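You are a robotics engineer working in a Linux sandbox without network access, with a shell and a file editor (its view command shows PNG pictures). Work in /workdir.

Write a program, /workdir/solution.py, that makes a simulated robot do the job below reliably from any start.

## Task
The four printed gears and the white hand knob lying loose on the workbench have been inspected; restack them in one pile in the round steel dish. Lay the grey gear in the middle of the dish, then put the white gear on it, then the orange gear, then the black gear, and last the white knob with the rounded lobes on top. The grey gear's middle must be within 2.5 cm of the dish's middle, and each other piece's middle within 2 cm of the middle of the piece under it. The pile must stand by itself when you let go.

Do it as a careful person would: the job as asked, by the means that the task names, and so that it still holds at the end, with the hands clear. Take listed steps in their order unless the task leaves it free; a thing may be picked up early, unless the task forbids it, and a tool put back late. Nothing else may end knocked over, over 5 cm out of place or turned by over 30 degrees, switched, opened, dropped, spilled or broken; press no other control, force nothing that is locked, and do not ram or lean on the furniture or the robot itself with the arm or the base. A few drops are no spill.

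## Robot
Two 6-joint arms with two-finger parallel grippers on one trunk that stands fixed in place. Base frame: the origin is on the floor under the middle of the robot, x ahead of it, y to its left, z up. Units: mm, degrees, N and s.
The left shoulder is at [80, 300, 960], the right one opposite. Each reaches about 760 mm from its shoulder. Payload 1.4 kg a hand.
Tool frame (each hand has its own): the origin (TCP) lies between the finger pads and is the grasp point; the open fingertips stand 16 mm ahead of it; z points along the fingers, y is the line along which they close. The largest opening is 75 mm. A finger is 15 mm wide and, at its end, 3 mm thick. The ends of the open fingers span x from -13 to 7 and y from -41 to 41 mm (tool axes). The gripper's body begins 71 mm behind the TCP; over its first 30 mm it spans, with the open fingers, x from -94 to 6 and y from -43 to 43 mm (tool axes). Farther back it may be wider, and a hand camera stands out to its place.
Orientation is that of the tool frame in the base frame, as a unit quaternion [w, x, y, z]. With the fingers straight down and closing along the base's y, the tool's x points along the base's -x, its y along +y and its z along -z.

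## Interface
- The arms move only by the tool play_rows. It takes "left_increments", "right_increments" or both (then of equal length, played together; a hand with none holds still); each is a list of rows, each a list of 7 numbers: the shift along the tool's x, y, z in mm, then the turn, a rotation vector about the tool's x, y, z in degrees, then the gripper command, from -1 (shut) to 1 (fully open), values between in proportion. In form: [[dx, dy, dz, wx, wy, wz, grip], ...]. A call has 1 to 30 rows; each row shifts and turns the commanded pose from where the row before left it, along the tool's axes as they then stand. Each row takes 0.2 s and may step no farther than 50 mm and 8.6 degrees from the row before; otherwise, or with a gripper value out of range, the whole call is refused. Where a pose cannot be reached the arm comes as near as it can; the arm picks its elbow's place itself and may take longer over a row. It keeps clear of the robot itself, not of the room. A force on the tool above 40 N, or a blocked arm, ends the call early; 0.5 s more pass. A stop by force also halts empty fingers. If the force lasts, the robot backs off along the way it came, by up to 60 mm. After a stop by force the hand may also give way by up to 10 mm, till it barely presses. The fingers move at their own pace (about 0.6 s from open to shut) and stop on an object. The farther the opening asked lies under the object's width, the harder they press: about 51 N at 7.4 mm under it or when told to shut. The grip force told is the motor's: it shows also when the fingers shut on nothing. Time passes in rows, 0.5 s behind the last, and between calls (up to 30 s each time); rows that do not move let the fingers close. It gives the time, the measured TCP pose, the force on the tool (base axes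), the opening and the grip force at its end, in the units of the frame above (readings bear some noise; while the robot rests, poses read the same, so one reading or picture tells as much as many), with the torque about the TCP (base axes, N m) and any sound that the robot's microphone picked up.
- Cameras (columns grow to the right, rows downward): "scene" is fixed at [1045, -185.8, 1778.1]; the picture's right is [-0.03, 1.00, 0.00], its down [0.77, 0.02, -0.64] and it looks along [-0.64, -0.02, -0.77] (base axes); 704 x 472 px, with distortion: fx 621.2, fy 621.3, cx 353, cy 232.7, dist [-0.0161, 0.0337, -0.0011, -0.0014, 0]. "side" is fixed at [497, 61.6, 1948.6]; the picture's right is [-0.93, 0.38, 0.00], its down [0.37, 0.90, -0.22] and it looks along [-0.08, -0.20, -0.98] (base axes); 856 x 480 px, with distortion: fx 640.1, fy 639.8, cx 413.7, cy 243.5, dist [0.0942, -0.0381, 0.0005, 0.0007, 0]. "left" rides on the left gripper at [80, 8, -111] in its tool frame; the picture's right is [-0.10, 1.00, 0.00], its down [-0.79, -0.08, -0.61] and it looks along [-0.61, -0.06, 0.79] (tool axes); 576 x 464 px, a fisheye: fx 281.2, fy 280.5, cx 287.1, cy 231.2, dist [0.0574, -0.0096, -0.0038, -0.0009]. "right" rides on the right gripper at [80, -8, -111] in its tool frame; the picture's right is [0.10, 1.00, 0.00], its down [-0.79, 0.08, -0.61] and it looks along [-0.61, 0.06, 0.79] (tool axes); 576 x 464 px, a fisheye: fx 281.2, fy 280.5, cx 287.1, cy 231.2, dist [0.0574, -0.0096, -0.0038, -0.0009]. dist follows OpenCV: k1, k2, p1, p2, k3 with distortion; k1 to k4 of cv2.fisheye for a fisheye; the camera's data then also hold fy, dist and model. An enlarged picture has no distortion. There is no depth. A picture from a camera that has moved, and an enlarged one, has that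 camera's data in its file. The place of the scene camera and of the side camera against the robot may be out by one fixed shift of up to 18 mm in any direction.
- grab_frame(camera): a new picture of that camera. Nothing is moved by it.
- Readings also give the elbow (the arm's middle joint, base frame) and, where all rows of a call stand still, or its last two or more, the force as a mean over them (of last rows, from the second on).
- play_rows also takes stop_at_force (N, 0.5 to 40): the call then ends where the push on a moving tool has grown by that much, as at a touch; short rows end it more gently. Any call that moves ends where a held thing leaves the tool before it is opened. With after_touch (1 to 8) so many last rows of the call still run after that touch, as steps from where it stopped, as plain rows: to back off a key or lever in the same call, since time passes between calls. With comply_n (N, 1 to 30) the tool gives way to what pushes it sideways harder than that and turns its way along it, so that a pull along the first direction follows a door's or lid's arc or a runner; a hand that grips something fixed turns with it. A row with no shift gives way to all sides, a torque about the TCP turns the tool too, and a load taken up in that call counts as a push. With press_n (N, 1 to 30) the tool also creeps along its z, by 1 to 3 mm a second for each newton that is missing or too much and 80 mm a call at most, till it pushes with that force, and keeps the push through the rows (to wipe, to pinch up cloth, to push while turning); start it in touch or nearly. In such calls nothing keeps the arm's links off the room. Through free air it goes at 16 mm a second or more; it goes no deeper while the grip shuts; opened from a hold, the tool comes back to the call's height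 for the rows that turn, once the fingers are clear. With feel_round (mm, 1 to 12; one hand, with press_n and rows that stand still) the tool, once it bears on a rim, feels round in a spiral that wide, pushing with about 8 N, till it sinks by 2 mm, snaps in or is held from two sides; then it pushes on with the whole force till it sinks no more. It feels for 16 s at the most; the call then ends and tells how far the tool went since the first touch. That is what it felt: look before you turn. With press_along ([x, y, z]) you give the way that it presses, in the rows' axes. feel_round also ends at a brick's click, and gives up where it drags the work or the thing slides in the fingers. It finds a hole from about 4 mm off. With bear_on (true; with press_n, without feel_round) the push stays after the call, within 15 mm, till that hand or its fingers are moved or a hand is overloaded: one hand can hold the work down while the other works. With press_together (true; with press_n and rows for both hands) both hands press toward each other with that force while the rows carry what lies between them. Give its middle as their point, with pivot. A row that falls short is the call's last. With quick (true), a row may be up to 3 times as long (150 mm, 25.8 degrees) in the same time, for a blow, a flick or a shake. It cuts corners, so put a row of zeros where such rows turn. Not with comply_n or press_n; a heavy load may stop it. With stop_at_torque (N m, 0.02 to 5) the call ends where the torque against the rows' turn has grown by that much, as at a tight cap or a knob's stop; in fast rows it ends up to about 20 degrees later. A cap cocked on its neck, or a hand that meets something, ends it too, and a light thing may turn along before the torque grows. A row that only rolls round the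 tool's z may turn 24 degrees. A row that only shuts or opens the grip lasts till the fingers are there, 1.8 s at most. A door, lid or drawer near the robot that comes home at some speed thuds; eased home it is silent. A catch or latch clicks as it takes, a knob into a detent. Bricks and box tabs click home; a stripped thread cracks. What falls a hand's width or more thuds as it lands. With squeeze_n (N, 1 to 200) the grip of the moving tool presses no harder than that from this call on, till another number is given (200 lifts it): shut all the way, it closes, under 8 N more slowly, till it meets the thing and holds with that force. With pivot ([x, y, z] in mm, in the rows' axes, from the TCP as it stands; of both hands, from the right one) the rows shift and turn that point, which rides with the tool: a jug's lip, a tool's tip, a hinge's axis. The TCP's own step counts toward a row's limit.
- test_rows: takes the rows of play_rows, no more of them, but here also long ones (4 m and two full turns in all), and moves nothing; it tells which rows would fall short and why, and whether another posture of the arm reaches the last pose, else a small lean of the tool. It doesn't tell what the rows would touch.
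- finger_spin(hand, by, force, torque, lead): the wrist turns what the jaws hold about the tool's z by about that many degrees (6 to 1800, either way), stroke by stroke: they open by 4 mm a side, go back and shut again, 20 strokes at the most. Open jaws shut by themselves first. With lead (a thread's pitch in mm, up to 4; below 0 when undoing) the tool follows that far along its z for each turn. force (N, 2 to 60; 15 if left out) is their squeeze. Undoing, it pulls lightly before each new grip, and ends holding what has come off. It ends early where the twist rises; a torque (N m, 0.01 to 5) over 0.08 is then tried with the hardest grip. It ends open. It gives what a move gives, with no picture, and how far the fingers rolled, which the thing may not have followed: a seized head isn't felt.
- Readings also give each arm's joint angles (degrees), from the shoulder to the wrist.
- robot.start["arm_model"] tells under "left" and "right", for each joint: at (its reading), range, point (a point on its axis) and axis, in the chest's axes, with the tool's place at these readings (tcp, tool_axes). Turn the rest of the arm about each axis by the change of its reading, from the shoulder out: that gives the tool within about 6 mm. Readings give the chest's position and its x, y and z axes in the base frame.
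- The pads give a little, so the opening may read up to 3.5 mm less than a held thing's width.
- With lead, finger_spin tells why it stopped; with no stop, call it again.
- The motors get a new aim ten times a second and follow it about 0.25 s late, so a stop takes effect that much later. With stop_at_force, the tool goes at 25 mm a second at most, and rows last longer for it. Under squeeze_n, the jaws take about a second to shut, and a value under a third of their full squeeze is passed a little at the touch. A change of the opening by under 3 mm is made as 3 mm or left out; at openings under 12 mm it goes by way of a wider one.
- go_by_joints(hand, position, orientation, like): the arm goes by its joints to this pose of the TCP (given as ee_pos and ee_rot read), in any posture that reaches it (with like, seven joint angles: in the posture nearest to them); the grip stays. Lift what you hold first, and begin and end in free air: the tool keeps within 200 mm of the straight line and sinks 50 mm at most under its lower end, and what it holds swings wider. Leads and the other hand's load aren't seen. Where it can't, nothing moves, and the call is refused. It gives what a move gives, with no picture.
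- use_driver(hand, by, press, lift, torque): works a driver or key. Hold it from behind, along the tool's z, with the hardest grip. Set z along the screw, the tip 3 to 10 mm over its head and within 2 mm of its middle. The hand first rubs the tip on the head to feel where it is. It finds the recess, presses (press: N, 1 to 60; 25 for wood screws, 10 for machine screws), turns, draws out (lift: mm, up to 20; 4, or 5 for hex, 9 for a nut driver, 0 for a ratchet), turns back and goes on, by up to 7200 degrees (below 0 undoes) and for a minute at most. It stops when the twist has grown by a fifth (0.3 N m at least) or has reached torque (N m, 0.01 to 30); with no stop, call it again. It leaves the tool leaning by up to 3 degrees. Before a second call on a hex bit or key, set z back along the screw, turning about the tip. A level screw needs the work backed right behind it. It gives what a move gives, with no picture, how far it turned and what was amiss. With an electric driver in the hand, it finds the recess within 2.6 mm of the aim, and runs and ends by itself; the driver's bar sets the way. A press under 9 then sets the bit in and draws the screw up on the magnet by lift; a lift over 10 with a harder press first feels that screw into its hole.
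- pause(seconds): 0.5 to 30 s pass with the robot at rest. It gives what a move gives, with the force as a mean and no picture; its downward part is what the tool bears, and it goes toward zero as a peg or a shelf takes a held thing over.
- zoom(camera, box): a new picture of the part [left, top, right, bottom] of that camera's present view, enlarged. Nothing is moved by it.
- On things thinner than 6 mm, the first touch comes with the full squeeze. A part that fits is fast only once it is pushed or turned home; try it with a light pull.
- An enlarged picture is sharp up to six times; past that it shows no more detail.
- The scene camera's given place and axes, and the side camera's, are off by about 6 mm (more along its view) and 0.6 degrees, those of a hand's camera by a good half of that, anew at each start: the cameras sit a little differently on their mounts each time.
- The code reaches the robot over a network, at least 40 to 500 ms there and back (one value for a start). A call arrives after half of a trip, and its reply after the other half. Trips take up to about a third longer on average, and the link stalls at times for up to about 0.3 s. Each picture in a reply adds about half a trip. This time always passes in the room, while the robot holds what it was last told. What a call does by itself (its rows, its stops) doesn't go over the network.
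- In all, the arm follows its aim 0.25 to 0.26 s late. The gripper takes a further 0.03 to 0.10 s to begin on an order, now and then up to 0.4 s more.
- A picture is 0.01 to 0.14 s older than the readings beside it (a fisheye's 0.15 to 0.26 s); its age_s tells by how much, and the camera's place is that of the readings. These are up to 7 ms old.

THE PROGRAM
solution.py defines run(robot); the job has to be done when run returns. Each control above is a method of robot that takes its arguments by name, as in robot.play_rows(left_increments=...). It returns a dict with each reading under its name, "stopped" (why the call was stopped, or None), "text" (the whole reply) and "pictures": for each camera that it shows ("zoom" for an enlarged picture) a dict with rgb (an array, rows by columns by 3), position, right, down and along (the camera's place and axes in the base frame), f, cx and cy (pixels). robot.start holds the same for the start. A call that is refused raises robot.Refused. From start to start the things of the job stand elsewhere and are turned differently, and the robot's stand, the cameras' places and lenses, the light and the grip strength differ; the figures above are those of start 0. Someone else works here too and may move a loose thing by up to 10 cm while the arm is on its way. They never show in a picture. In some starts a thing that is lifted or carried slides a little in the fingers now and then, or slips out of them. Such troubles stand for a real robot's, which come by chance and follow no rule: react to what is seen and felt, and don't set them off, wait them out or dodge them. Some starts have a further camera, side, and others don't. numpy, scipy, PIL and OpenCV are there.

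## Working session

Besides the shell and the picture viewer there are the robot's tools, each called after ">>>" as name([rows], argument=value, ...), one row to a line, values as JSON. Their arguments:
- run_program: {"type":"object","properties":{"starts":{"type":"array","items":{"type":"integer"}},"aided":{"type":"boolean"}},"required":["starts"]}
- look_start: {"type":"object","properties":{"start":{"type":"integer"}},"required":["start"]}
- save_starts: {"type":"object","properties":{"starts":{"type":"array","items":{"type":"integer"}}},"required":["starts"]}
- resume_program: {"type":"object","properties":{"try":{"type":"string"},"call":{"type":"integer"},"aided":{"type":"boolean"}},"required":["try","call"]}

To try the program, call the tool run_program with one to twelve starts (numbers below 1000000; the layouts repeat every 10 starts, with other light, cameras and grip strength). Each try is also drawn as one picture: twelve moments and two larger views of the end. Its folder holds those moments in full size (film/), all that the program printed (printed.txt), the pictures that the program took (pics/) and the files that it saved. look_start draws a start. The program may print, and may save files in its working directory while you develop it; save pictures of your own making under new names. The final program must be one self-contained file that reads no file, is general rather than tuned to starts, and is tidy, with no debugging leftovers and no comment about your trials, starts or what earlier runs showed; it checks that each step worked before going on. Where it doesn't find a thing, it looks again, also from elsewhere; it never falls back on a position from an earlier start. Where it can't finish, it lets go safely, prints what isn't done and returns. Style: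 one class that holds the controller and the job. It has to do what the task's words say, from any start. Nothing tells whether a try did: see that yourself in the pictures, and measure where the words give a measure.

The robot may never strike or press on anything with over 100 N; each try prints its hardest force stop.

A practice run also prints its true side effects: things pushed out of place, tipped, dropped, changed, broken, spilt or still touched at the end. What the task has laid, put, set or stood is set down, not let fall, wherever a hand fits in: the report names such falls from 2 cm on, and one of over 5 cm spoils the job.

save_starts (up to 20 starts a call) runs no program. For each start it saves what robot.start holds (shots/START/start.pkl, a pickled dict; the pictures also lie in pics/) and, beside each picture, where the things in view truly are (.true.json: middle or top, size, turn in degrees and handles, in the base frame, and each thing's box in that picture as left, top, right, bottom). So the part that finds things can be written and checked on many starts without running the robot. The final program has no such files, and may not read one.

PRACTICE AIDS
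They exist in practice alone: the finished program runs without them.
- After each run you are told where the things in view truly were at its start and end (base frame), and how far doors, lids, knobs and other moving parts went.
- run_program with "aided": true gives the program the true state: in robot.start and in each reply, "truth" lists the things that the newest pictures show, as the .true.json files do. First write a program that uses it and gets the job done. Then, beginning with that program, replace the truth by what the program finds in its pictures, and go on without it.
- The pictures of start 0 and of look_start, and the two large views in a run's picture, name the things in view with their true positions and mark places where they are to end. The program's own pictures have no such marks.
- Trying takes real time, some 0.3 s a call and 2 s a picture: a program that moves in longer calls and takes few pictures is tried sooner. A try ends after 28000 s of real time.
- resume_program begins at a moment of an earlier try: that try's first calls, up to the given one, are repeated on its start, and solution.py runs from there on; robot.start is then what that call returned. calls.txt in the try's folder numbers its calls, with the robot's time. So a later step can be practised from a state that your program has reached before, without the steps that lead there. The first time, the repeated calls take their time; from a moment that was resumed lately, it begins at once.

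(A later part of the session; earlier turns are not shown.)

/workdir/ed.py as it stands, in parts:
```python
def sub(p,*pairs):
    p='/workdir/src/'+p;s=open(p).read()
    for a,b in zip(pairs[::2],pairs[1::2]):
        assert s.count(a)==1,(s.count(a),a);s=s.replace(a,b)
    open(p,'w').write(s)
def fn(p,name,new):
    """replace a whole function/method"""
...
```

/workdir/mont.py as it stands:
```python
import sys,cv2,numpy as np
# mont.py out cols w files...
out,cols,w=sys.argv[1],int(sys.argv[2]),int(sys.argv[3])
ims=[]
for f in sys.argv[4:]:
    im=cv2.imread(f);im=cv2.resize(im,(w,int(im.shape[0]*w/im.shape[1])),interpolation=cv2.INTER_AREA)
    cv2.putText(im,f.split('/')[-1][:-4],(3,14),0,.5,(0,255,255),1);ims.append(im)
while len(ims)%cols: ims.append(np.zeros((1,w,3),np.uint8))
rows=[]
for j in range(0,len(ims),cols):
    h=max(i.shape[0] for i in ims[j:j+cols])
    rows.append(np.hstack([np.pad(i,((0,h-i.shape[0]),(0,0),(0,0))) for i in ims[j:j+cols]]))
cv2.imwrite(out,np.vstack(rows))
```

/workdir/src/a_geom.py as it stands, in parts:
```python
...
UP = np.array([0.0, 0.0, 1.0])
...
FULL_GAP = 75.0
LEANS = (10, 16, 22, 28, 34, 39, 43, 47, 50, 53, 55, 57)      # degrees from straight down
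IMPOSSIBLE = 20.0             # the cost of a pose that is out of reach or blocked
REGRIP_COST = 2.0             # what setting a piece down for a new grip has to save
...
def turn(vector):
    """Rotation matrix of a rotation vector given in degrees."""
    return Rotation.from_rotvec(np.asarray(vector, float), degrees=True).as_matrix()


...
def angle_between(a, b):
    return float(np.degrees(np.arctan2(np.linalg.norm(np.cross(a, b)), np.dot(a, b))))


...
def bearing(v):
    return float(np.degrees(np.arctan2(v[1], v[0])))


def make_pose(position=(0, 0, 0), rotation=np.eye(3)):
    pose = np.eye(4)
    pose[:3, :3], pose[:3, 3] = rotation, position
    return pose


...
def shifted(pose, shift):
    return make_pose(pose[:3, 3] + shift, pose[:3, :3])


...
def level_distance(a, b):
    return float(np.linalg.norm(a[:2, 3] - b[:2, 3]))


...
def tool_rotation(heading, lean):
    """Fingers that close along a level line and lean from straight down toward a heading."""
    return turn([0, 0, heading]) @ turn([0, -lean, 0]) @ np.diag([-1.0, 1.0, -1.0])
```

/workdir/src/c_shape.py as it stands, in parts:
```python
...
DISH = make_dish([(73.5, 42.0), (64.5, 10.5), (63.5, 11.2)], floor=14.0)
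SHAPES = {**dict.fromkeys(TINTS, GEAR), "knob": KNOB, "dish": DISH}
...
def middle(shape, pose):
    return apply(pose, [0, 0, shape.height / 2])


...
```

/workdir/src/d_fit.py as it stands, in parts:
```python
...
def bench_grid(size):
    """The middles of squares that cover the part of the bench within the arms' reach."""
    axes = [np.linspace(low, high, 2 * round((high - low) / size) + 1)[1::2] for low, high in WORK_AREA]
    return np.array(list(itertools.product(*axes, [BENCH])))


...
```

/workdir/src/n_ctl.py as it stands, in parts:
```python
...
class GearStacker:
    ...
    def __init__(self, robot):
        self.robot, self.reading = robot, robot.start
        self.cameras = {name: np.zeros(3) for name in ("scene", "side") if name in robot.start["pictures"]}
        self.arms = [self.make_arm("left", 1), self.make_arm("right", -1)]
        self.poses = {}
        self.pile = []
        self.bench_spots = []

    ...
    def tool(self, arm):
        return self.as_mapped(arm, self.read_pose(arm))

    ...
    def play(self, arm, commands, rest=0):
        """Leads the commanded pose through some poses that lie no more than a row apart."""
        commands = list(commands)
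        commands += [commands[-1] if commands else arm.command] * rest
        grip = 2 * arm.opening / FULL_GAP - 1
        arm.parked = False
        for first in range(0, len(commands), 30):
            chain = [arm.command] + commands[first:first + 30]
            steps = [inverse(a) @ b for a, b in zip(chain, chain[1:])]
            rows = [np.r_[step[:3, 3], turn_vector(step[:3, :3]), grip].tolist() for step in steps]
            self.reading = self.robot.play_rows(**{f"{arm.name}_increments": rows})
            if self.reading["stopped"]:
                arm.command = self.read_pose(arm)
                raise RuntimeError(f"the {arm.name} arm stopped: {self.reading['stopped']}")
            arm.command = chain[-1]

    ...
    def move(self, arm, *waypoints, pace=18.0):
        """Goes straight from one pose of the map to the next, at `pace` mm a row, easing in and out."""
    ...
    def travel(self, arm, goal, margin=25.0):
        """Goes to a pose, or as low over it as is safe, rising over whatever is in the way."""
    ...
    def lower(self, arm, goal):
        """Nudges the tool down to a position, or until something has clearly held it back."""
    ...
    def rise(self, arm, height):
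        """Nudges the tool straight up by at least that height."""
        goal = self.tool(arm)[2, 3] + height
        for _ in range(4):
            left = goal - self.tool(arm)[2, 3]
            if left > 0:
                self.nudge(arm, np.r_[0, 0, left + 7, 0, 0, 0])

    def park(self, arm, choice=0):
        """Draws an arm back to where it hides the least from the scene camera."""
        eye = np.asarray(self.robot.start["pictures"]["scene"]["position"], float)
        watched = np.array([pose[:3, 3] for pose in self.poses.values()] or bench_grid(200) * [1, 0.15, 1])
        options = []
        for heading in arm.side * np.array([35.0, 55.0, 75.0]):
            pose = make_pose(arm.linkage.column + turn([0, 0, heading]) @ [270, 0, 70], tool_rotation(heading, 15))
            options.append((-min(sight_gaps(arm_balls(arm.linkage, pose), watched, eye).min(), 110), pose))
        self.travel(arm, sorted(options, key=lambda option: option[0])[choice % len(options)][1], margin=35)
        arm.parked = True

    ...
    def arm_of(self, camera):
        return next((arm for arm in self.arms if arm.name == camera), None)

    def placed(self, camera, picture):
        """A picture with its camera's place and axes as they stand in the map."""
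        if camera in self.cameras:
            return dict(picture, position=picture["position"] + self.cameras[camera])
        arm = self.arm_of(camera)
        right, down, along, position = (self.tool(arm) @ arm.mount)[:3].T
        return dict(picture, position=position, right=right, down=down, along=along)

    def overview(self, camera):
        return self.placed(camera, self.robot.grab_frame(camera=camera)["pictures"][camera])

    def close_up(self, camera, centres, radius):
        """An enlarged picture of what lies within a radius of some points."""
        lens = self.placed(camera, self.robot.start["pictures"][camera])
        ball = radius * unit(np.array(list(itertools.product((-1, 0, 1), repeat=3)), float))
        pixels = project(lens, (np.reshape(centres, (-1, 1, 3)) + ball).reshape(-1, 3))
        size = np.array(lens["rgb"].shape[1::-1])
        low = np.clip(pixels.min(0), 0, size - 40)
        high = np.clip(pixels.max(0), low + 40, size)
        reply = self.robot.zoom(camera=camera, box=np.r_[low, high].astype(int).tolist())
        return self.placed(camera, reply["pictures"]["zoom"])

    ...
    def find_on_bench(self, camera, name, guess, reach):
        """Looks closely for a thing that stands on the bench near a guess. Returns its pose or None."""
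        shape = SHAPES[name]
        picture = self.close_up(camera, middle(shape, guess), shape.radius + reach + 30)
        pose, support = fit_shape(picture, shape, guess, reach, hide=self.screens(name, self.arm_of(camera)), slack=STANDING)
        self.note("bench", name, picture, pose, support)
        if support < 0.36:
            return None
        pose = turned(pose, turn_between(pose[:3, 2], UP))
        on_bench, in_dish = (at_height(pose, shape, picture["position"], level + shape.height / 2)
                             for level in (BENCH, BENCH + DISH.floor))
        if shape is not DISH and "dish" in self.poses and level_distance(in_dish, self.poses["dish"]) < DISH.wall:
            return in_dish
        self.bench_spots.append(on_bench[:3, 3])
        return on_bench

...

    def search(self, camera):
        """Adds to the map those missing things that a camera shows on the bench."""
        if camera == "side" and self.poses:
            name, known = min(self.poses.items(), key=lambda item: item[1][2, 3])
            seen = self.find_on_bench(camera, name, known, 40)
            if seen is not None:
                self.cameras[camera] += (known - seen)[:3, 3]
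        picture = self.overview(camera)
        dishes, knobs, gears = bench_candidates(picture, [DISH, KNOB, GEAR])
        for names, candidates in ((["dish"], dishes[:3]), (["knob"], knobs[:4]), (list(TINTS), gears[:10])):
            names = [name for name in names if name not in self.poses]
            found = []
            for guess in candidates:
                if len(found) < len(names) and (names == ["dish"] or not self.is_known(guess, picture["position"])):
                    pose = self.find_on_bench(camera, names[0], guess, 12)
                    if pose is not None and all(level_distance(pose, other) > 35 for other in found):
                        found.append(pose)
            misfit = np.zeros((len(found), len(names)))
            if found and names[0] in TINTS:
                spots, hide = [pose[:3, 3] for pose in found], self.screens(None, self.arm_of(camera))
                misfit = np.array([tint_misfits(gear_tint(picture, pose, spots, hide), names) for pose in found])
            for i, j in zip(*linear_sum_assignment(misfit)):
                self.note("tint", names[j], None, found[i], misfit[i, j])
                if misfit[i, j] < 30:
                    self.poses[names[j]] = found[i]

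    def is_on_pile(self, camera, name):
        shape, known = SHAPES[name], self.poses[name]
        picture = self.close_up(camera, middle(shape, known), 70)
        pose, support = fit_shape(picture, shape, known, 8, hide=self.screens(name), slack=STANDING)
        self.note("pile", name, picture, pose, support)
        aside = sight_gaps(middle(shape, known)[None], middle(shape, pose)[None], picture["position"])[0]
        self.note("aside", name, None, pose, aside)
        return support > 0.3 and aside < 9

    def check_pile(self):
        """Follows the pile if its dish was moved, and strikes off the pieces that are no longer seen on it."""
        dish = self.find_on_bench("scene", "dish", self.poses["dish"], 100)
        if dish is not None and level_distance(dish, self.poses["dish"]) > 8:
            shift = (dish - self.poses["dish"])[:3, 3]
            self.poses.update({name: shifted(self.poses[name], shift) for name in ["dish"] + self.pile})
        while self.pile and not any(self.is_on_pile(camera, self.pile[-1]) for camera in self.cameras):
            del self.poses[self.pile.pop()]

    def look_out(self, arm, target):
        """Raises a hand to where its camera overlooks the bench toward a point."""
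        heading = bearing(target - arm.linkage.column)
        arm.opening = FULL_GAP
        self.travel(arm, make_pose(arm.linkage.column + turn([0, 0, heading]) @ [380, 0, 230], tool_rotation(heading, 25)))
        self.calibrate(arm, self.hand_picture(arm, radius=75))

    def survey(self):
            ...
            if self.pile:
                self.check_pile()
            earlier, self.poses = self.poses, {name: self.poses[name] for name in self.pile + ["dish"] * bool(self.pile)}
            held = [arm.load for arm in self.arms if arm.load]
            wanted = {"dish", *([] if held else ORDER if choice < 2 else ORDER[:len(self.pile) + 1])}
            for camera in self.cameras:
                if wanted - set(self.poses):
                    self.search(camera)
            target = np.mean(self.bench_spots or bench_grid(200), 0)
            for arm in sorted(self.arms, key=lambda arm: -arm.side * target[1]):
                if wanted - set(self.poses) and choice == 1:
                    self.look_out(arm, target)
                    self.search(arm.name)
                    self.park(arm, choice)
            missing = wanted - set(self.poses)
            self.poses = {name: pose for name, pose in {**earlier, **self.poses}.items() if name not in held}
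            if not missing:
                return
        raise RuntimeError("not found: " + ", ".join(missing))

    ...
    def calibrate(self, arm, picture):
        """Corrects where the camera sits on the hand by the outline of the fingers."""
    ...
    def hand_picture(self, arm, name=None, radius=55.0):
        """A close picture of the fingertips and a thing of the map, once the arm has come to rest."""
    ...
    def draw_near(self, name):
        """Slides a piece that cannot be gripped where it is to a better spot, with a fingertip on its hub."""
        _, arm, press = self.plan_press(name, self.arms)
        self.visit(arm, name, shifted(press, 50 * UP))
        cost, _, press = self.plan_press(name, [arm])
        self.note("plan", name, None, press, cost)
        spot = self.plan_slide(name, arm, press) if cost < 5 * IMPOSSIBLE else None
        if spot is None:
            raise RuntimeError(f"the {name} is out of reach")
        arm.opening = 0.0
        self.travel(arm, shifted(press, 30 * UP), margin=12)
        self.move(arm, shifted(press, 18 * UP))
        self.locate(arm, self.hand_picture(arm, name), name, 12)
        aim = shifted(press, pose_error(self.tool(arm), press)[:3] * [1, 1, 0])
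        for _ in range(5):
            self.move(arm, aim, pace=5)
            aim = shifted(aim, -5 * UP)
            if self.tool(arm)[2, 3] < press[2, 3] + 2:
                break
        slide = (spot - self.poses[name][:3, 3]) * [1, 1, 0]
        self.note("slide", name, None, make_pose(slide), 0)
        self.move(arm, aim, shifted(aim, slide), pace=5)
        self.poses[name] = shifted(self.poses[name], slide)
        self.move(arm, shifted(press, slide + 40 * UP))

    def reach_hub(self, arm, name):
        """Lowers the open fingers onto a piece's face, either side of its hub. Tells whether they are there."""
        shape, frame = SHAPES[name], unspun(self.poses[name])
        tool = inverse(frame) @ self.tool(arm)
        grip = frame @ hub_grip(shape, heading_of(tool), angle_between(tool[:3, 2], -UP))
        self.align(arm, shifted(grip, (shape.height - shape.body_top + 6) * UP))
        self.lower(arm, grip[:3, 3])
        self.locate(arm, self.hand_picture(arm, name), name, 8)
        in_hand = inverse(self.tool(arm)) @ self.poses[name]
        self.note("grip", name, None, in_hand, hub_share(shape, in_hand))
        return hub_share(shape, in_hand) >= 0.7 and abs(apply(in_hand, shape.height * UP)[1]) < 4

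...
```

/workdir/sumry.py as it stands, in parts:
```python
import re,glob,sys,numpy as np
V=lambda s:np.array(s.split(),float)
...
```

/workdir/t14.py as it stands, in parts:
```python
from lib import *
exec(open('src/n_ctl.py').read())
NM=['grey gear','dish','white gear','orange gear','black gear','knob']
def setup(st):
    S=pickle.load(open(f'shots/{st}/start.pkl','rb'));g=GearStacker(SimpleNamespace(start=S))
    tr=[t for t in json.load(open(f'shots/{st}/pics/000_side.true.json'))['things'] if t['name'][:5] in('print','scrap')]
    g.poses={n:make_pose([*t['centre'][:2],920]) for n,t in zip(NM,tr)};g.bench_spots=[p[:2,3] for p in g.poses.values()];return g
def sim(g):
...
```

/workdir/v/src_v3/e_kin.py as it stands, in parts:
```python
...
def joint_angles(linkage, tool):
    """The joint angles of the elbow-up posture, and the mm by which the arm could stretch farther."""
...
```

```bash
cd /workdir; python3 sumry.py 014 2>&1 | cut -c1-260; n=$(grep -n STOPPED runs/014_start38/log.txt | head -1 | cut -d: -f1); sed -n "$((n-12)),$((n+9))p" runs/014_start38/log.txt | cut -c1-200; echo; grep -v nudge runs/014_start34/log.txt | awk '$1>=18 && $1<=52' | cut -c1-130
```

```text
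30 loc 0.40 di load 0.46 bl fing [0.52] grips 5 downs 5 und [0.4, 0.1, 0.1, 0.8, 0.8] aside [1.53, 3.83] plan 0.81 SETBACKx1 
31 loc 0.44 bl load 0.43 bl fing [0.5, 0.57] grips 5 downs 6 und [0.9, 0.2, 0.2, 0.1, 0.6] aside [2.25] plan 0.6 slidex2 [(4, -22, 15, 0), (5, -19, -16, 0)]
32 loc 0.49 bl load 0.50 bl fing [] grips 7 downs 7 und [0.8, 0.4, 0.1, 0.0, 1.5] aside [1.45, 3.18] plan 1.11 SETBACKx2 [(0, -19, 36, 0), (3, -35, -97, 0)]
33 loc 0.45 bl load 0.44 bl fing [0.58] grips 5 downs 5 und [1.8, 0.2, 0.2, 0.1, 0.8] aside [3.15] plan 0.76 slidex2 [(2, -36, -53, 0), (4, -16, 20, 0)]
34 loc 0.30 gr load 9.00  fing [0.46, 0.48, 0.48, 0.51, 0.51, 0.45, 0.5] grips 0 downs 0 und [] aside [] plan 5.35 SETBACKx10 
35 loc 0.48 bl load 0.51 bl fing [] grips 7 downs 6 und [2.7, 0.1, 0.1, 0.1, 1.9] aside [2.72] plan 0.65 SETBACKx1 relayx2 [(0, 65, 8, 0)]
36 loc 0.45 di load 0.48 gr fing [] grips 3 downs 2 und [0.4, 0.2] aside [1.72, 1.72, 1.72, 1.72, 1.72, 1.72, 1.72, 1.72, 1.72] plan 0.38 SETBACKx10 
37 loc 0.41 di load 0.41 bl fing [0.52] grips 5 downs 5 und [0.1, 0.1, 0.1, 0.1, 0.4] aside [2.9] plan 1.16 slidex2 [(4, -9, 22, 0), (5, -12, -14, 0)]
38 loc 0.43 di load 0.51 bl fing [] grips 8 downs 5 und [0.4, 1.8, 0.1, 0.1, 1.4] aside [1.62, 1.62, 1.53, 3.24] plan 0.86 SETBACKx3 STOPPEDx1 [(2, -61, 16, 0), (2, 2, -6, 0), (5, -52, -45, 0)]
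39 loc 0.37 di load 0.47 gr fing [] grips 7 downs 6 und [1.4, 0.1, 0.7, 0.1, 0.3] aside [1.79, 0.64] plan 0.93 SETBACKx2 [(4, -101, 106, 0)]
81 150 locate white gear [ 600.  -212.5  918.6] 0.67 d [-0.3  1.8 -1.4] tilt [-0.7  0.2] #28
81 150 shade white gear [ 20.3 -15.    0. ] 0.09  
81 150 plan white gear [ 595.2 -216.3  948.1] 0.59 lean 39 head 21 
82 158   move right [ 595.2 -216.3  984.1] err [-0.6  1.6 -6.1 -0.1  1.3 -0.1]
83 159   move right [ 595.2 -216.3  970.1] err [-1.4  1.6 -8.  -0.2  1.5 -0.1]
85 160 locate white gear [ 600.3 -216.8  920.9] 0.65 d [-0.1 -2.5  0.9] tilt [ 0.3 -0.2] #29
86 163    nudge [ 1.4 -4.1  1.9] got [ 0.8 -3.   1.2] F [5.2, 1.1, -0.3] J3 60.2
87 164    nudge [ 0.5 -0.9 -7. ] got [ 2.  -1.2 -2.7] F [7.0, 1.2, 2.0] J3 61.0
88 165    nudge [-1.1  0.1 -5.6] got [-2.5 -0.4 -8.8] F [7.7, 1.6, 2.5] J3 63.4
89 166    nudge [ 0.9  0.4 -3. ] got [ 0.4  0.  -1.6] F [2.6, 0.2, 0.4] J3 64.0
91 168 locate white gear [ 600.8 -214.4  919.7] 0.61 d [ 0.4 -0.1 -0.3] tilt [ 0. -0.] #30
91 168 grip white gear [12.9  0.1 27.4] 0.7  
93 170 STOPPED stopped in row 3 (right hand): the held thing left the tool; the commanded pose is now the measured one clock: 172.4
left_ee_pos: [280.6, 455.9, 1030.2]
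left_ee_rot: [0.121, -0.298, 0.946, 0.04]
left_ft_force: [-0.2, 0.7, 0.1]
left_moment: [0.01, -0.06, -0.04]
left_finger_gap: 75.1
left_finger_force: 0.0
left_joint angles: [-35.1, -3.3, 0.0, 95.6, 73.0, 90.2, -0.2]
left_elbow: [64.0, 303.0, 1224.0]
ri

18 28 bench grey gear [529.4 -27.6 918. ] 0.64  #8
19 28 bench grey gear [ 630.7 -423.4  919.7] 0.76  #9
20 28 bench grey gear [ 604.2 -284.8  918.1] 0.7  #10
21 28 bench grey gear [ 487.  -323.9  920.1] 0.71  #11
21 28 tint orange gear [529.3 -25.3 920. ] 0.22  
21 28 tint black gear [ 630.6 -422.9  920. ] 0.45  
21 28 tint white gear [ 603.9 -281.8  920. ] 0.19  
21 28 tint grey gear [ 487. -324.  920.] 0.55  
22 45   move right [ 446.7 -233.9 1246. ] err [ 1.3 -1.3 -3.8  0.   0.6 -0.5]
24 46 fingers None [-4.7  1.1  3.5] 0.78  
26 46 bench dish [774.9 219.9 930.8] 0.39  #12
26 46 tint dish [791.9 237.6 920. ] 0.0  
27 46 bench grey gear [853.9 127.2 920.5] 0.06  #13
28 46 bench grey gear [530.6 -28.6 914.3] 0.7  #14
29 46 bench grey gear [937.  262.3 920.5] 0.12  #15
30 46 bench grey gear [901.5 346.4 918.2] 0.22  #16
31 46 bench grey gear [744.1 238.2 919.7] 0.04  #17
32 46 bench grey gear [ 701.3 -645.9  920. ] 0.08  #18
33 46 bench grey gear [806.  356.5 918.8] 0.11  #19
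34 46 bench grey gear [ 872.6 -753.9  923.1] 0.1  #20
34 46 tint orange gear [526.6 -32.8 920. ] 4.01  
35 72   move right [ 215.1 -521.1 1030.1] err [ 1.5  1.9  3.2  0.1 -0.5  0.3]
37 81   move left [ 327.    12.9 1245.6] err [-0.5  0.3 -0.5  0.1  0.6  0.3]
39 82 fingers None [-3.3 -1.7 -0.1] 0.69  
41 82 bench grey gear [ 612.6 -414.3  902. ] 0.7  #21
41 82 tint grey gear [ 592.4 -385.4  920. ] 22.68  
43 103   move left [ 215.1  521.3 1030.1] err [ 0.  -4.  -0.8 -0.3 -0.1 -0.6]
43 103 plan grey gear [ 587.7 -380.7  947.3] 0.84 lean 47 head -45 
44 109   move right [ 587.7 -380.7 1002.3] err [-1.8 -0.8  2.6  0.6 -0.3  0.3]
46 110 fingers None [-0.2  0.1  0.3] 0.46  
46 110 locate grey gear [ 631.1 -419.2  921.6] 0.7 d [ 38.7 -33.9   1.6] tilt [-1.8  0.8] #22
46 110 shade black gear [-66.  -18.6   0. ] 17.93  
46 110 locate grey gear [ 600.7 -399.2  929. ] 0.1 d [  8.3 -13.9   9. ] tilt [-1.8 -0.6] #23
46 110 SETBACK RuntimeError: the grey gear is not where it was
47 110 TRUTH [(487, -319, 931, 0), (389, -151, 941, 0), (605, -278, 931, 0), (530, -21, 931, 0), (631, -419, 931, 0), (609, -91, 9
49 118   move right [ 584.5 -387.5 1015. ] err [-0.5 -0.7  0.8  0.1 -0.2 -0.1]
50 123   move right [ 281.4 -454.8 1030.1] err [ 3.3 -0.8 -1.1 -0.3 -0.3 -0.3]
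51 123 TRUTH [(487, -319, 931, 0), (389, -151, 941, 0), (605, -278, 931, 0), (530, -21, 931, 0), (631, -419, 931, 0), (609, -91, 9
52 123 bench dish [ 389.1 -157.2  920.5] 0.55  #24
52 123 tint dish [ 389.1 -157.9  920. ] 0.0  
```

```bash
cd /workdir && ls runs/014_start34/pics | head -40 | tr '\n' ' '; ls runs/014_start38/pics | tr '\n' ' ' | cut -c1-1200; grep -A12 -m1 '^93 170 STOPPED' runs/014_start38/log.txt | tail -1;  awk '$1>=93 && $1<=135' runs/014_start38/log.txt | grep -v 'bench\|tint' | cut -c1-150
```

```text
000_left.json 000_left.png 000_right.json 000_right.png 000_scene.json 000_scene.png 000_side.json 000_side.png 008_scene.json 008_scene.png 009_zoom.json 009_zoom.png 011_zoom.json 011_zoom.png 012_zoom.json 012_zoom.png 013_zoom.json 013_zoom.png 014_zoom.json 014_zoom.png 015_zoom.json 015_zoom.png 019_scene.json 019_scene.png 020_zoom.json 020_zoom.png 022_zoom.json 022_zoom.png 023_zoom.json 023_zoom.png 024_zoom.json 024_zoom.png 025_zoom.json 025_zoom.png 026_zoom.json 026_zoom.png 030_zoom.json 030_zoom.png 031_right.json 031_right.png 000_left.json 000_left.png 000_right.json 000_right.png 000_scene.json 000_scene.png 000_side.json 000_side.png 008_scene.json 008_scene.png 009_zoom.json 009_zoom.png 011_zoom.json 011_zoom.png 012_zoom.json 012_zoom.png 013_zoom.json 013_zoom.png 014_zoom.json 014_zoom.png 015_zoom.json 015_zoom.png 020_zoom.json 020_zoom.png 025_zoom.json 025_zoom.png 034_zoom.json 034_zoom.png 039_zoom.json 039_zoom.png 043_zoom.json 043_zoom.png 048_zoom.json 048_zoom.png 055_zoom.json 055_zoom.png 061_zoom.json 061_zoom.png 065_zoom.json 065_zoom.png 070_zoom.json 070_zoom.png 076_zoom.json 076_zoom.png 081_zoom.json 081_zoom.png 086_scene.json 086_scene.png 091_zoom.json 091_zoom.png 092_zoom.json 092_zoom.png 093_scene.json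 093_scene.png 094_zoom.json 094_zoom.png 095_zoom.json 095_zoom.png 096_zoom.json 096_zoom.png 098_zoom.json 098_zoom.png 102_zoom.json 102_zoom.png 107_zoom.json 107_zoom.png 114_zoom.json 114_zoom.png 117_scene.json 117_scene.png 122_zoom.json 122_zoom.png 123_zoom.json 123_zoom.png 124_scene.json 124_scene.png 125_zoom.json 125_zoom.png 126_zoom.json 126_zoom.png 127_zoom.json 127_zoom.png 128_zoom.json 128_zoom.png 132_zoom.json 132_zoom.png 136_zoom.json 136_zoom.pn
96 177   move right [ 594.2 -216.5 1015. ] err [-0.6  0.2  3.6  0.2 -0.5  0.1]
93 170 STOPPED stopped in row 3 (right hand): the held thing left the tool; the commanded pose is now the measured one clock: 172.4
93 172 SETBACK RuntimeError: the right arm stopped: stopped in row 3 (right hand): the held thing left the tool; the commanded pose is now the measure
94 172 TRUTH [(460, -166, 945, 0), (461, -165, 941, 0), (606, -221, 931, 0), (542, 2, 931, 0), (645, -383, 931, 0), (634, -6, 934, 0)]
96 177   move right [ 594.2 -216.5 1015. ] err [-0.6  0.2  3.6  0.2 -0.5  0.1]
97 183   move right [ 281.1 -454.9 1029.9] err [ 2.9 -1.7 -0.6  0.2 -0.3  0.1]
99 183 pile grey gear [ 456.1 -163.9  935.7] 0.56 d [-1.5  1.   1.7] tilt [0.  0.2] #32
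99 183 aside grey gear [ 456.1 -163.9  935.7] 1.62  
100 183 TRUTH [(460, -166, 945, 0), (461, -165, 941, 0), (606, -221, 931, 0), (542, 2, 931, 0), (645, -383, 931, 0), (634, -6, 934, 0)]
104 183 plan white gear [ 596.6 -221.9  948.1] 0.57 lean 39 head 20 
105 200   move right [ 596.6 -221.9 1003.1] err [ 1.  -1.6  5.   0.1 -0.5 -0.6]
107 202 fingers None [ 0.  0. -0.] 0.84  
107 202 locate white gear [ 601.3 -216.9  919.4] 0.67 d [-0.6  3.  -0.6] tilt [0.  0.1] #37
107 202 shade white gear [ 18.9 -16.    0. ] 0.26  
107 202 plan white gear [ 596.6 -221.9  948.1] 0.57 lean 39 head 20 
108 208   move right [ 596.6 -221.9  984.1] err [ 1.3 -1.7 -3.5 -0.2  0.6 -0.3]
109 209   move right [ 596.6 -221.9  970.1] err [ 1.  -1.3 -7.4 -0.2  0.9 -0.3]
111 211 locate white gear [ 601.8 -219.8  921. ] 0.66 d [-0.1  0.1  1. ] tilt [-0.1 -0.2] #38
112 213    nudge [-0.9  1.6  1.6] got [-0.4  1.   1.6] F [7.2, 0.2, 1.4] J3 60.7
113 214    nudge [-0.4  0.5 -7.5] got [-1.3  0.5 -5.3] F [6.6, -0.2, 2.1] J3 61.8
114 216    nudge [ 0.6  0.1 -4.8] got [ 1.   0.3 -3.1] F [5.8, -0.2, 2.2] J3 62.5
115 216    nudge [-0.2 -0.2 -3.3] got [-1.1  0.1 -5. ] F [5.0, 0.0, 1.2] J3 63.7
116 218    nudge [ 0.7 -0.3 -2.3] got [0.7 0.  0.4] F [3.5, -0.1, 1.5] J3 63.7
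117 219    nudge [ 0.1 -0.3 -2.7] got [ 0.9  0.1 -2.4] F [6.9, 0.1, 3.2] J3 64.5
119 220 locate white gear [ 601.8 -220.2  919.6] 0.61 d [-0.  -0.3 -0.4] tilt [-0.1  0. ] #39
119 220 grip white gear [13.9 -0.5 24.8] 1.0  
121 224    nudge [ 0.  0. 13.] got [-1.5 -0.2  9. ] F [-2.1, -0.4, -1.5] J3 62.5
123 225 load white gear [ 600.2 -219.3  929.4] 0.67 inhand [ 3.7  0.2 11.3] tilt [0.4 0.3] gap 22.6 #40
123 225 direct white gear [0. 0. 0.] 0.31  
124 231   move right [ 453.8 -166.5 1016.1] err [ 1.1 -0.1 -4.6 -0.3  0.8  0.3]
126 232 locate grey gear [ 456.3 -165.9  933.3] 0.63 d [-1.4 -1.  -0.7] tilt [0.1 0.2] #41
126 232 load white gear [ 459.3 -164.1  984.1] 0.62 inhand [ 3.8  0.2 11.2] tilt [-0.5  0.6] gap 22.6 #42
127 237   move right [ 453.9 -166.4 1008.2] err [-0.8  0.4 -4.8 -0.4  1.3  0.1]
128 238   move right [ 453.9 -166.4 1002.2] err [-1.2  0.7 -4.9 -0.4  1.3  0.1]
130 240 locate grey gear [ 457.5 -164.8  934.2] 0.58 d [-0.2  0.1  0.2] tilt [0.1 0.1] #43
130 240 load white gear [ 455.7 -164.4  968.9] 0.67 inhand [ 3.8  0.2 11.1] tilt [-0.4  1.2] gap 22.6 #44
131 243    nudge [ 1.9 -0.5 -1.7] got [ 2.  -0.6 -1.1] F [4.2, 0.7, 1.4] J3 97.7
132 244    nudge [-0.4  0.  -5.9] got [-0.3  0.4 -5.1] F [2.3, 0.6, 2.9] J3 98.9
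133 245    nudge [-0.1 -0.3 -3.4] got [-0.3 -1.3 -4.5] F [3.0, 1.2, 1.0] J3 99.9
134 246    nudge [ 0.1  0.7 -2.9] got [ 0.8  0.7 -1.2] F [3.7, 0.8, 1.4] J3 100.3
135 247    nudge [-0.5  0.2 -1.7] got [-0.2 -0.1 -1. ] F [2.9, 2.4, 2.4] J3 100.6
```

```bash
cd /workdir && python3 mont.py v/m.png 2 576 $(ls runs/014_start34/pics/*_right.png | sed -n 2p) $(ls runs/014_start34/pics/*_left.png | sed -n 2p) $(ls runs/014_start30/pics/*_right.png | sed -n 2p) $(ls runs/014_start30/pics/*_left.png | tail -1); grep -v nudge runs/014_start30/log.txt | awk '$1>=21 && $1<=90' | grep 'tint\|locate\|SETB\|move' | cut -c1-130 | head -30;  grep -B9 -A5 ' slide ' runs/014_start33/log.txt | cut -c1-170
```

```text
21 27 tint white gear [ 576.8 -183.3  920. ] 0.01  
21 27 tint orange gear [514.2  26.7 920. ] 0.75  
21 27 tint black gear [ 678.5 -428.4  920. ] 0.7  
21 27 tint grey gear [ 517.7 -291.6  920. ] 0.02  
22 43   move right [ 438.1 -196.8 1245.8] err [ 1.1 -0.8 -4.7 -0.3  0.8 -0.5]
26 44 tint knob [614.5  19.6 920. ] 0.0  
34 44 tint black gear [ 662.2 -421.5  920. ] 1.21  
35 70   move right [ 214.8 -521.3 1030.1] err [ 1.3  2.3  2.3 -0.3 -0.4  0.1]
37 79   move left [ 345.5   31.2 1245.8] err [ 1.5  0.3 -1.7  0.4  0.4  0.5]
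41 80 tint white gear [ 544.7 -167.5  920. ] 1.51  
43 101   move left [ 214.8  521.1 1030.1] err [-2.5 -5.   0.1 -0.4 -0.1 -0.6]
44 107   move right [ 513.5 -291.7 1003.7] err [-1.4 -1.2  1.  -0.2 -0.2 -0.5]
46 108 locate grey gear [ 507.7 -293.3  921.5] 0.57 d [-10.1  -1.7   1.5] tilt [ 1.  -1.1] #22
47 115   move right [ 513.5 -291.7  984.7] err [ 0.8  1.5 -4.4 -0.3  0.9 -0.3]
48 116   move right [ 513.5 -291.7  970.7] err [ 1.2  0.9 -2.4 -0.2  0.8 -0.4]
50 117 locate grey gear [ 518.1 -294.4  920.7] 0.63 d [ 0.4 -2.8  0.7] tilt [-0.  -0.1] #23
57 124 locate grey gear [ 517.9 -291.4  919.8] 0.62 d [ 0.2  0.2 -0.2] tilt [0.  0.1] #24
62 133   move right [ 429.6 -113.5 1005.9] err [ 1.1 -1.3 -4.1 -0.5  1.  -0.3]
64 134 locate dish [ 428.4 -106.   921.8] 0.5 d [-5.6  5.2  1.8] tilt [ 0.7 -0.1] #26
65 138   move right [ 429.6 -113.3  987. ] err [-0.2 -1.6 -3.5 -0.6  0.9 -0.2]
66 138   move right [ 429.6 -113.3  981. ] err [ 0.6 -1.1 -2.3 -0.4  0.8 -0.2]
68 140 locate dish [ 434.  -111.1  920.1] 0.44 d [ 0.1 -0.   0.1] tilt [-0.   0.2] #28
74 146 locate dish [ 434.3 -111.   919.7] 0.4 d [ 0.4  0.1 -0.3] tilt [0. 0.] #30
79 152 locate grey gear [ 434.3 -111.   933.3] 0.61 d [ 0.  -0.4 -0.7] tilt [-0.3  0.1] #32
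80 157   move right [ 540.7 -166.  1003.7] err [-1.4  0.8  3.5  0.2 -0.4  0.3]
82 158 locate white gear [ 581.6 -185.3  918.9] 0.65 d [ 36.9 -17.9  -1.1] tilt [0.3 0. ] #34
82 158 SETBACK RuntimeError: the white gear seems to have been moved
85 166   move right [ 539.6 -165.2 1017.3] err [-0.8 -0.1  2.8  0.2 -0.3  0.1]
86 171   move right [ 281.1 -455.  1030.1] err [-0.8  0.8 -1.8  0.1  0.2 -0.4]
90 171 tint knob [604.1  -2.8 920. ] 0.0  
51 83 plan white gear [693.6 290.3 948.2] 0.39 lean 56 head 12 
52 89   move left [693.6 290.3 978.2] err [ 0.9  2.2  9.1 -0.6 -0.8  0. ]
53 90   move left [693.6 290.3 966.2] err [ 1.4  2.3  9.7 -0.7 -0.8  0.1]
55 92 locate white gear [705.5 295.6 919.9] 0.66 d [ 0.2 -0.5 -0.1] tilt [ 0.1 -0.1] #19
56 94   move left [692.3 287.3 948.2] err [ 1.9  1.4  9.3 -0.7 -0.7 -0.1]
57 96   move left [692.3 287.3 943.2] err [ 1.6  1.   9.7 -0.6 -0.8 -0.2]
58 97   move left [692.3 287.3 938.2] err [ 3.3  1.  13.9 -0.6 -1.4 -0.1]
59 98   move left [692.3 287.3 933.2] err [ 4.6  1.3 18.6 -0.7 -2.3  0. ]
60 99   move left [692.3 287.3 928.2] err [ 5.4  2.1 23.1 -0.2 -3.1  0.5]
60 99 slide white gear [-41.2 -64.4   0. ] 0.0  
61 104   move left [651.2 222.9 923.2] err [13.2  6.1 27.8  0.5 -5.1  1.2]
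62 105   move left [652.4 225.8 988.2] err [  1.5   3.1 -10.5   1.2   0.9   0.2]
63 105 TRUTH [(477, 312, 945, 0), (479, 312, 941, 0), (661, 251, 931, 0), (559, 523, 931, 0), (672, 63, 931, 0), (617, 406, 934, 0)]
63 105 plan white gear [657.8 229.7 947.3] 0.76 lean 47 head 18 
64 112   move left [ 657.8  229.7 1002.3] err [ 0.7 -1.   6.3  0.1 -0.6 -0.3]
--
139 225 plan black gear [667.3  57.6 948.7] 0.24 lean 60 head -21 
140 232   move left [667.3  57.6 978.7] err [ 0.6  1.4  9.6 -0.6 -0.7  0.3]
141 233   move left [667.3  57.6 966.7] err [ 1.1 -0.   9.  -0.6 -0.7  0.1]
143 234 locate black gear [679.7  56.6 920.1] 0.7 d [-0.5 -0.1  0.1] tilt [-0. -0.] #45
144 237   move left [665.8  57.5 948.7] err [ 2.3  0.4  9.9 -0.6 -0.6  0.1]
145 238   move left [665.8  57.5 943.7] err [ 1.9  0.8  9.6 -0.6 -0.7  0.2]
146 239   move left [665.8  57.5 938.7] err [ 2.6  0.3 12.8 -0.9 -1.1  0.2]
147 241   move left [665.8  57.5 933.7] err [ 3.7 -0.3 17.3 -1.1 -1.6  0.2]
148 242   move left [665.8  57.5 928.7] err [ 5.4 -0.4 22.  -1.4 -2.4  0.1]
148 242 slide black gear [-16.  25.   0.] 0.0  
149 244   move left [649.7  82.5 923.7] err [12.6 -8.9 26.7 -2.1 -5.2 -0.3]
150 246   move left [651.3  82.6 988.7] err [ -0.1  -1.  -12.7   0.6   0.7  -0.3]
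151 246 TRUTH [(477, 312, 945, 0), (479, 312, 941, 0), (479, 312, 967, 0), (479, 312, 989, 0), (656, 83, 931, 0), (617, 406, 934, 0)]
151 246 plan black gear [657.6  84.1 946.9] 0.49 lean 50 head -20 
152 251   move left [ 657.6   84.1 1001.9] err [ 1.1 -1.2  4.8  0.3 -0.6 -0.2]
```

View /workdir/v/m.png

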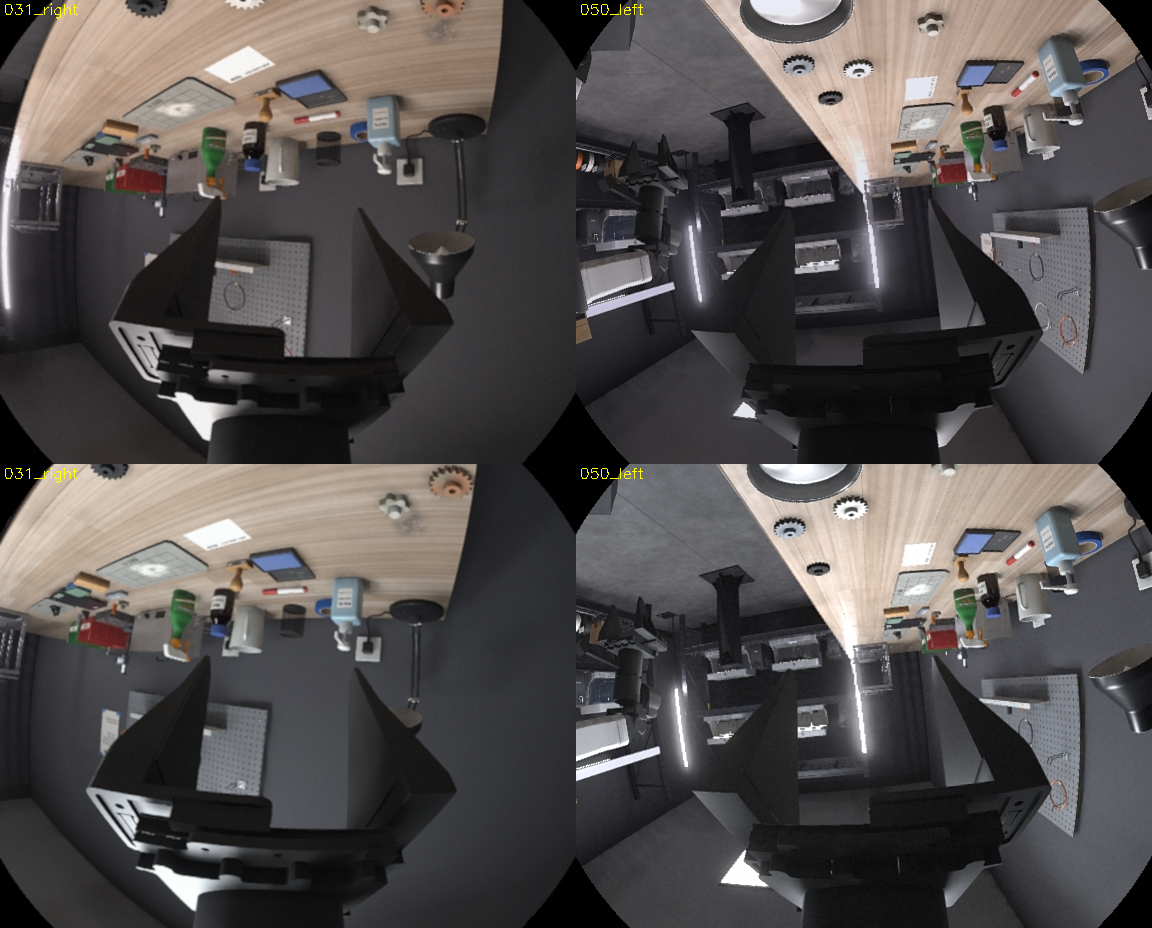

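```bash
cd /workdir && python3 - <<'E'
from ed import *
C='n_ctl.py'
sub(C,'''        self.cameras = {name: np.zeros(3) for name in ("scene", "side") if name in robot.start["pictures"]}
''','''        self.cameras = [name for name in ("scene", "side") if name in robot.start["pictures"]]
        self.offsets = {}
''','''        arm.parked = False
        for first''','''        arm.parked = False
        self.offsets.pop(arm.name, None)
        for first''',
'''        if camera == "side" and self.poses:
            name, known = min(self.poses.items(), key=lambda item: item[1][2, 3])
            seen = self.find_on_bench(camera, name, known, 40)
            if seen is not None:
                self.cameras[camera] += (known - seen)[:3, 3]
''','''        if camera != "scene":
            self.register(camera)
''','''    def search(self''','''    def register(self, camera):
        """Shifts a camera in the map so that it agrees on a known thing near the middle of its view."""
        lens = self.lens(camera)
        standing = [name for name in self.poses if name not in self.pile]
        standing.sort(key=lambda name: angle_between(self.poses[name][:3, 3] - lens["position"], lens["along"]))
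        for name in standing[:3]:
            seen = self.find_on_bench(camera, name, self.poses[name], 40)
            if seen is not None and level_distance(seen, self.poses[name]) < 55:
                self.offsets[camera] = self.offsets.get(camera, 0) + (self.poses[name] - seen)[:3, 3]
                return

    def search(self''','''        lens = self.placed(camera, self.robot.start["pictures"][camera])
''','''        lens = self.lens(camera)
''','''    def overview(self''','''    def lens(self, camera):
        return self.placed(camera, self.robot.start["pictures"][camera])

    def overview(self''','''        eye = np.asarray(self.robot.start["pictures"]["scene"]["position"], float)
''','''        eye = self.lens("scene")["position"]
''','''        if support < 0.36:
            return None
        pose = turned''','''        if support < 0.36 or min(np.linalg.norm(pose[:3, 3] - arm.linkage.column) for arm in self.arms) > (
                680 if shape is DISH else 850):
            return None
        pose = turned''',
'''            target = np.mean(self.bench_spots or bench_grid(200), 0)
            for arm in sorted(self.arms, key=lambda arm: -arm.side * target[1]):
                if wanted - set(self.poses) and choice == 1:
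                    self.look_out(arm, target)
                    self.search(arm.name)
                    self.park(arm, choice)
''','''            if choice == 1:
                self.search_by_hand(wanted)
''','''        for _ in range(5):
            self.move(arm, aim, pace=5)
            aim = shifted(aim, -5 * UP)
            if self.tool(arm)[2, 3] < press[2, 3] + 2:
                break
''','''        for _ in range(4):
            self.move(arm, aim, pace=5)
            aim = shifted(aim, -7 * UP)
            if self.tool(arm)[2, 3] < press[2, 3] + 5:
                break
''','self.lower(arm, grip[:3, 3])','self.lower(arm, grip[:3, 3] - UP)',
'''        while self.pile and not any(''','''        while self.pile and not any(''','''        shape, known = SHAPES[name], self.poses[name]
        picture = self.close_up(camera, middle(shape, known), 70)
''','''        shape, known = SHAPES[name], self.poses[name]
        if camera != "scene":
            self.register(camera)
        picture = self.close_up(camera, middle(shape, known), 70)
''','if misfit[i, j] < 30:','if misfit[i, j] < 20:')
fn(C,'placed','''
    def placed(self, camera, picture):
        """A picture with its camera's place and axes as they stand in the map."""
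        arm = self.arm_of(camera)
        if arm:
            right, down, along, position = (self.tool(arm) @ arm.mount)[:3].T
            picture = dict(picture, position=position, right=right, down=down, along=along)
        return dict(picture, position=np.add(picture["position"], self.offsets.get(camera, 0.0)))
''')
fn(C,'look_out','''
    def search_by_hand(self, wanted):
        """Looks over the near and the far part of the bench with the hands' cameras, till nothing is missing."""
        target = np.mean(self.bench_spots or bench_grid(200), 0)
        for arm in sorted(self.arms, key=lambda arm: -arm.side * target[1]):
            for radius, height, lean, sweep in LOOKOUTS:
                if wanted - set(self.poses):
                    heading = np.clip(bearing(target - arm.linkage.column) + sweep, -40, 40)
                    place = arm.linkage.column + turn([0, 0, heading]) @ [radius, 0, height]
                    arm.opening = FULL_GAP
                    self.travel(arm, make_pose(place, tool_rotation(heading, lean)), margin=35)
                    self.calibrate(arm, self.hand_picture(arm, radius=75))
                    self.search(arm.name)
            if not arm.parked:
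                self.park(arm)
''')
sub('a_geom.py','IMPOSSIBLE =','''LOOKOUTS = ((370, 170, 30, 0), (290, 130, 12, 15), (290, 130, 12, -15))      # radius, height, lean, sweep
IMPOSSIBLE =''')
E
sed -i 's/p\[:2,3\] for p in g.poses/p[:3,3] for p in g.poses/' t14.py; python3 - <<'E'
from t14 import *
g=setup(0);a=g.arms[1];print(a.linkage.limits,a.linkage.column)
for r,h,l in[(370,170,30),(350,160,28),(290,130,12),(290,110,12),(270,110,12),(290,130,18)]:
    P=make_pose(a.linkage.column+[r,0,h],tool_rotation(0,l));print(r,h,l,joint_angles(a.linkage,P)[0],(P@a.mount)[:3,3])
E
```

```text
[[-148.  173.]
 [ -88.  118.]
 [   2.  175.]
 [ -88.   88.]
 [   2.  178.]
 [-118.  118.]] [  60.1 -300.   960.1]
370 170 30 [ 0.01 13.19 56.   80.8  90.01 -0.  ] [ 306.03 -307.68 1186.9 ]
350 160 28 [ 0.01  8.97 63.22 79.81 90.01 -0.  ] [ 288.09 -307.68 1181.19]
290 130 12 [ 0.01  8.17 69.   90.82 90.01  0.  ] [ 249.65 -307.68 1182.46]
290 110 12 [ 0.01  6.11 76.33 85.56 90.01  0.  ] [ 249.65 -307.68 1162.46]
270 110 12 [ 0.01  1.64 81.14 85.22 90.01  0.  ] [ 229.65 -307.68 1162.46]
290 130 18 [ 0.01  2.13 76.2  83.67 90.01  0.  ] [ 240.55 -307.68 1171.45]
```

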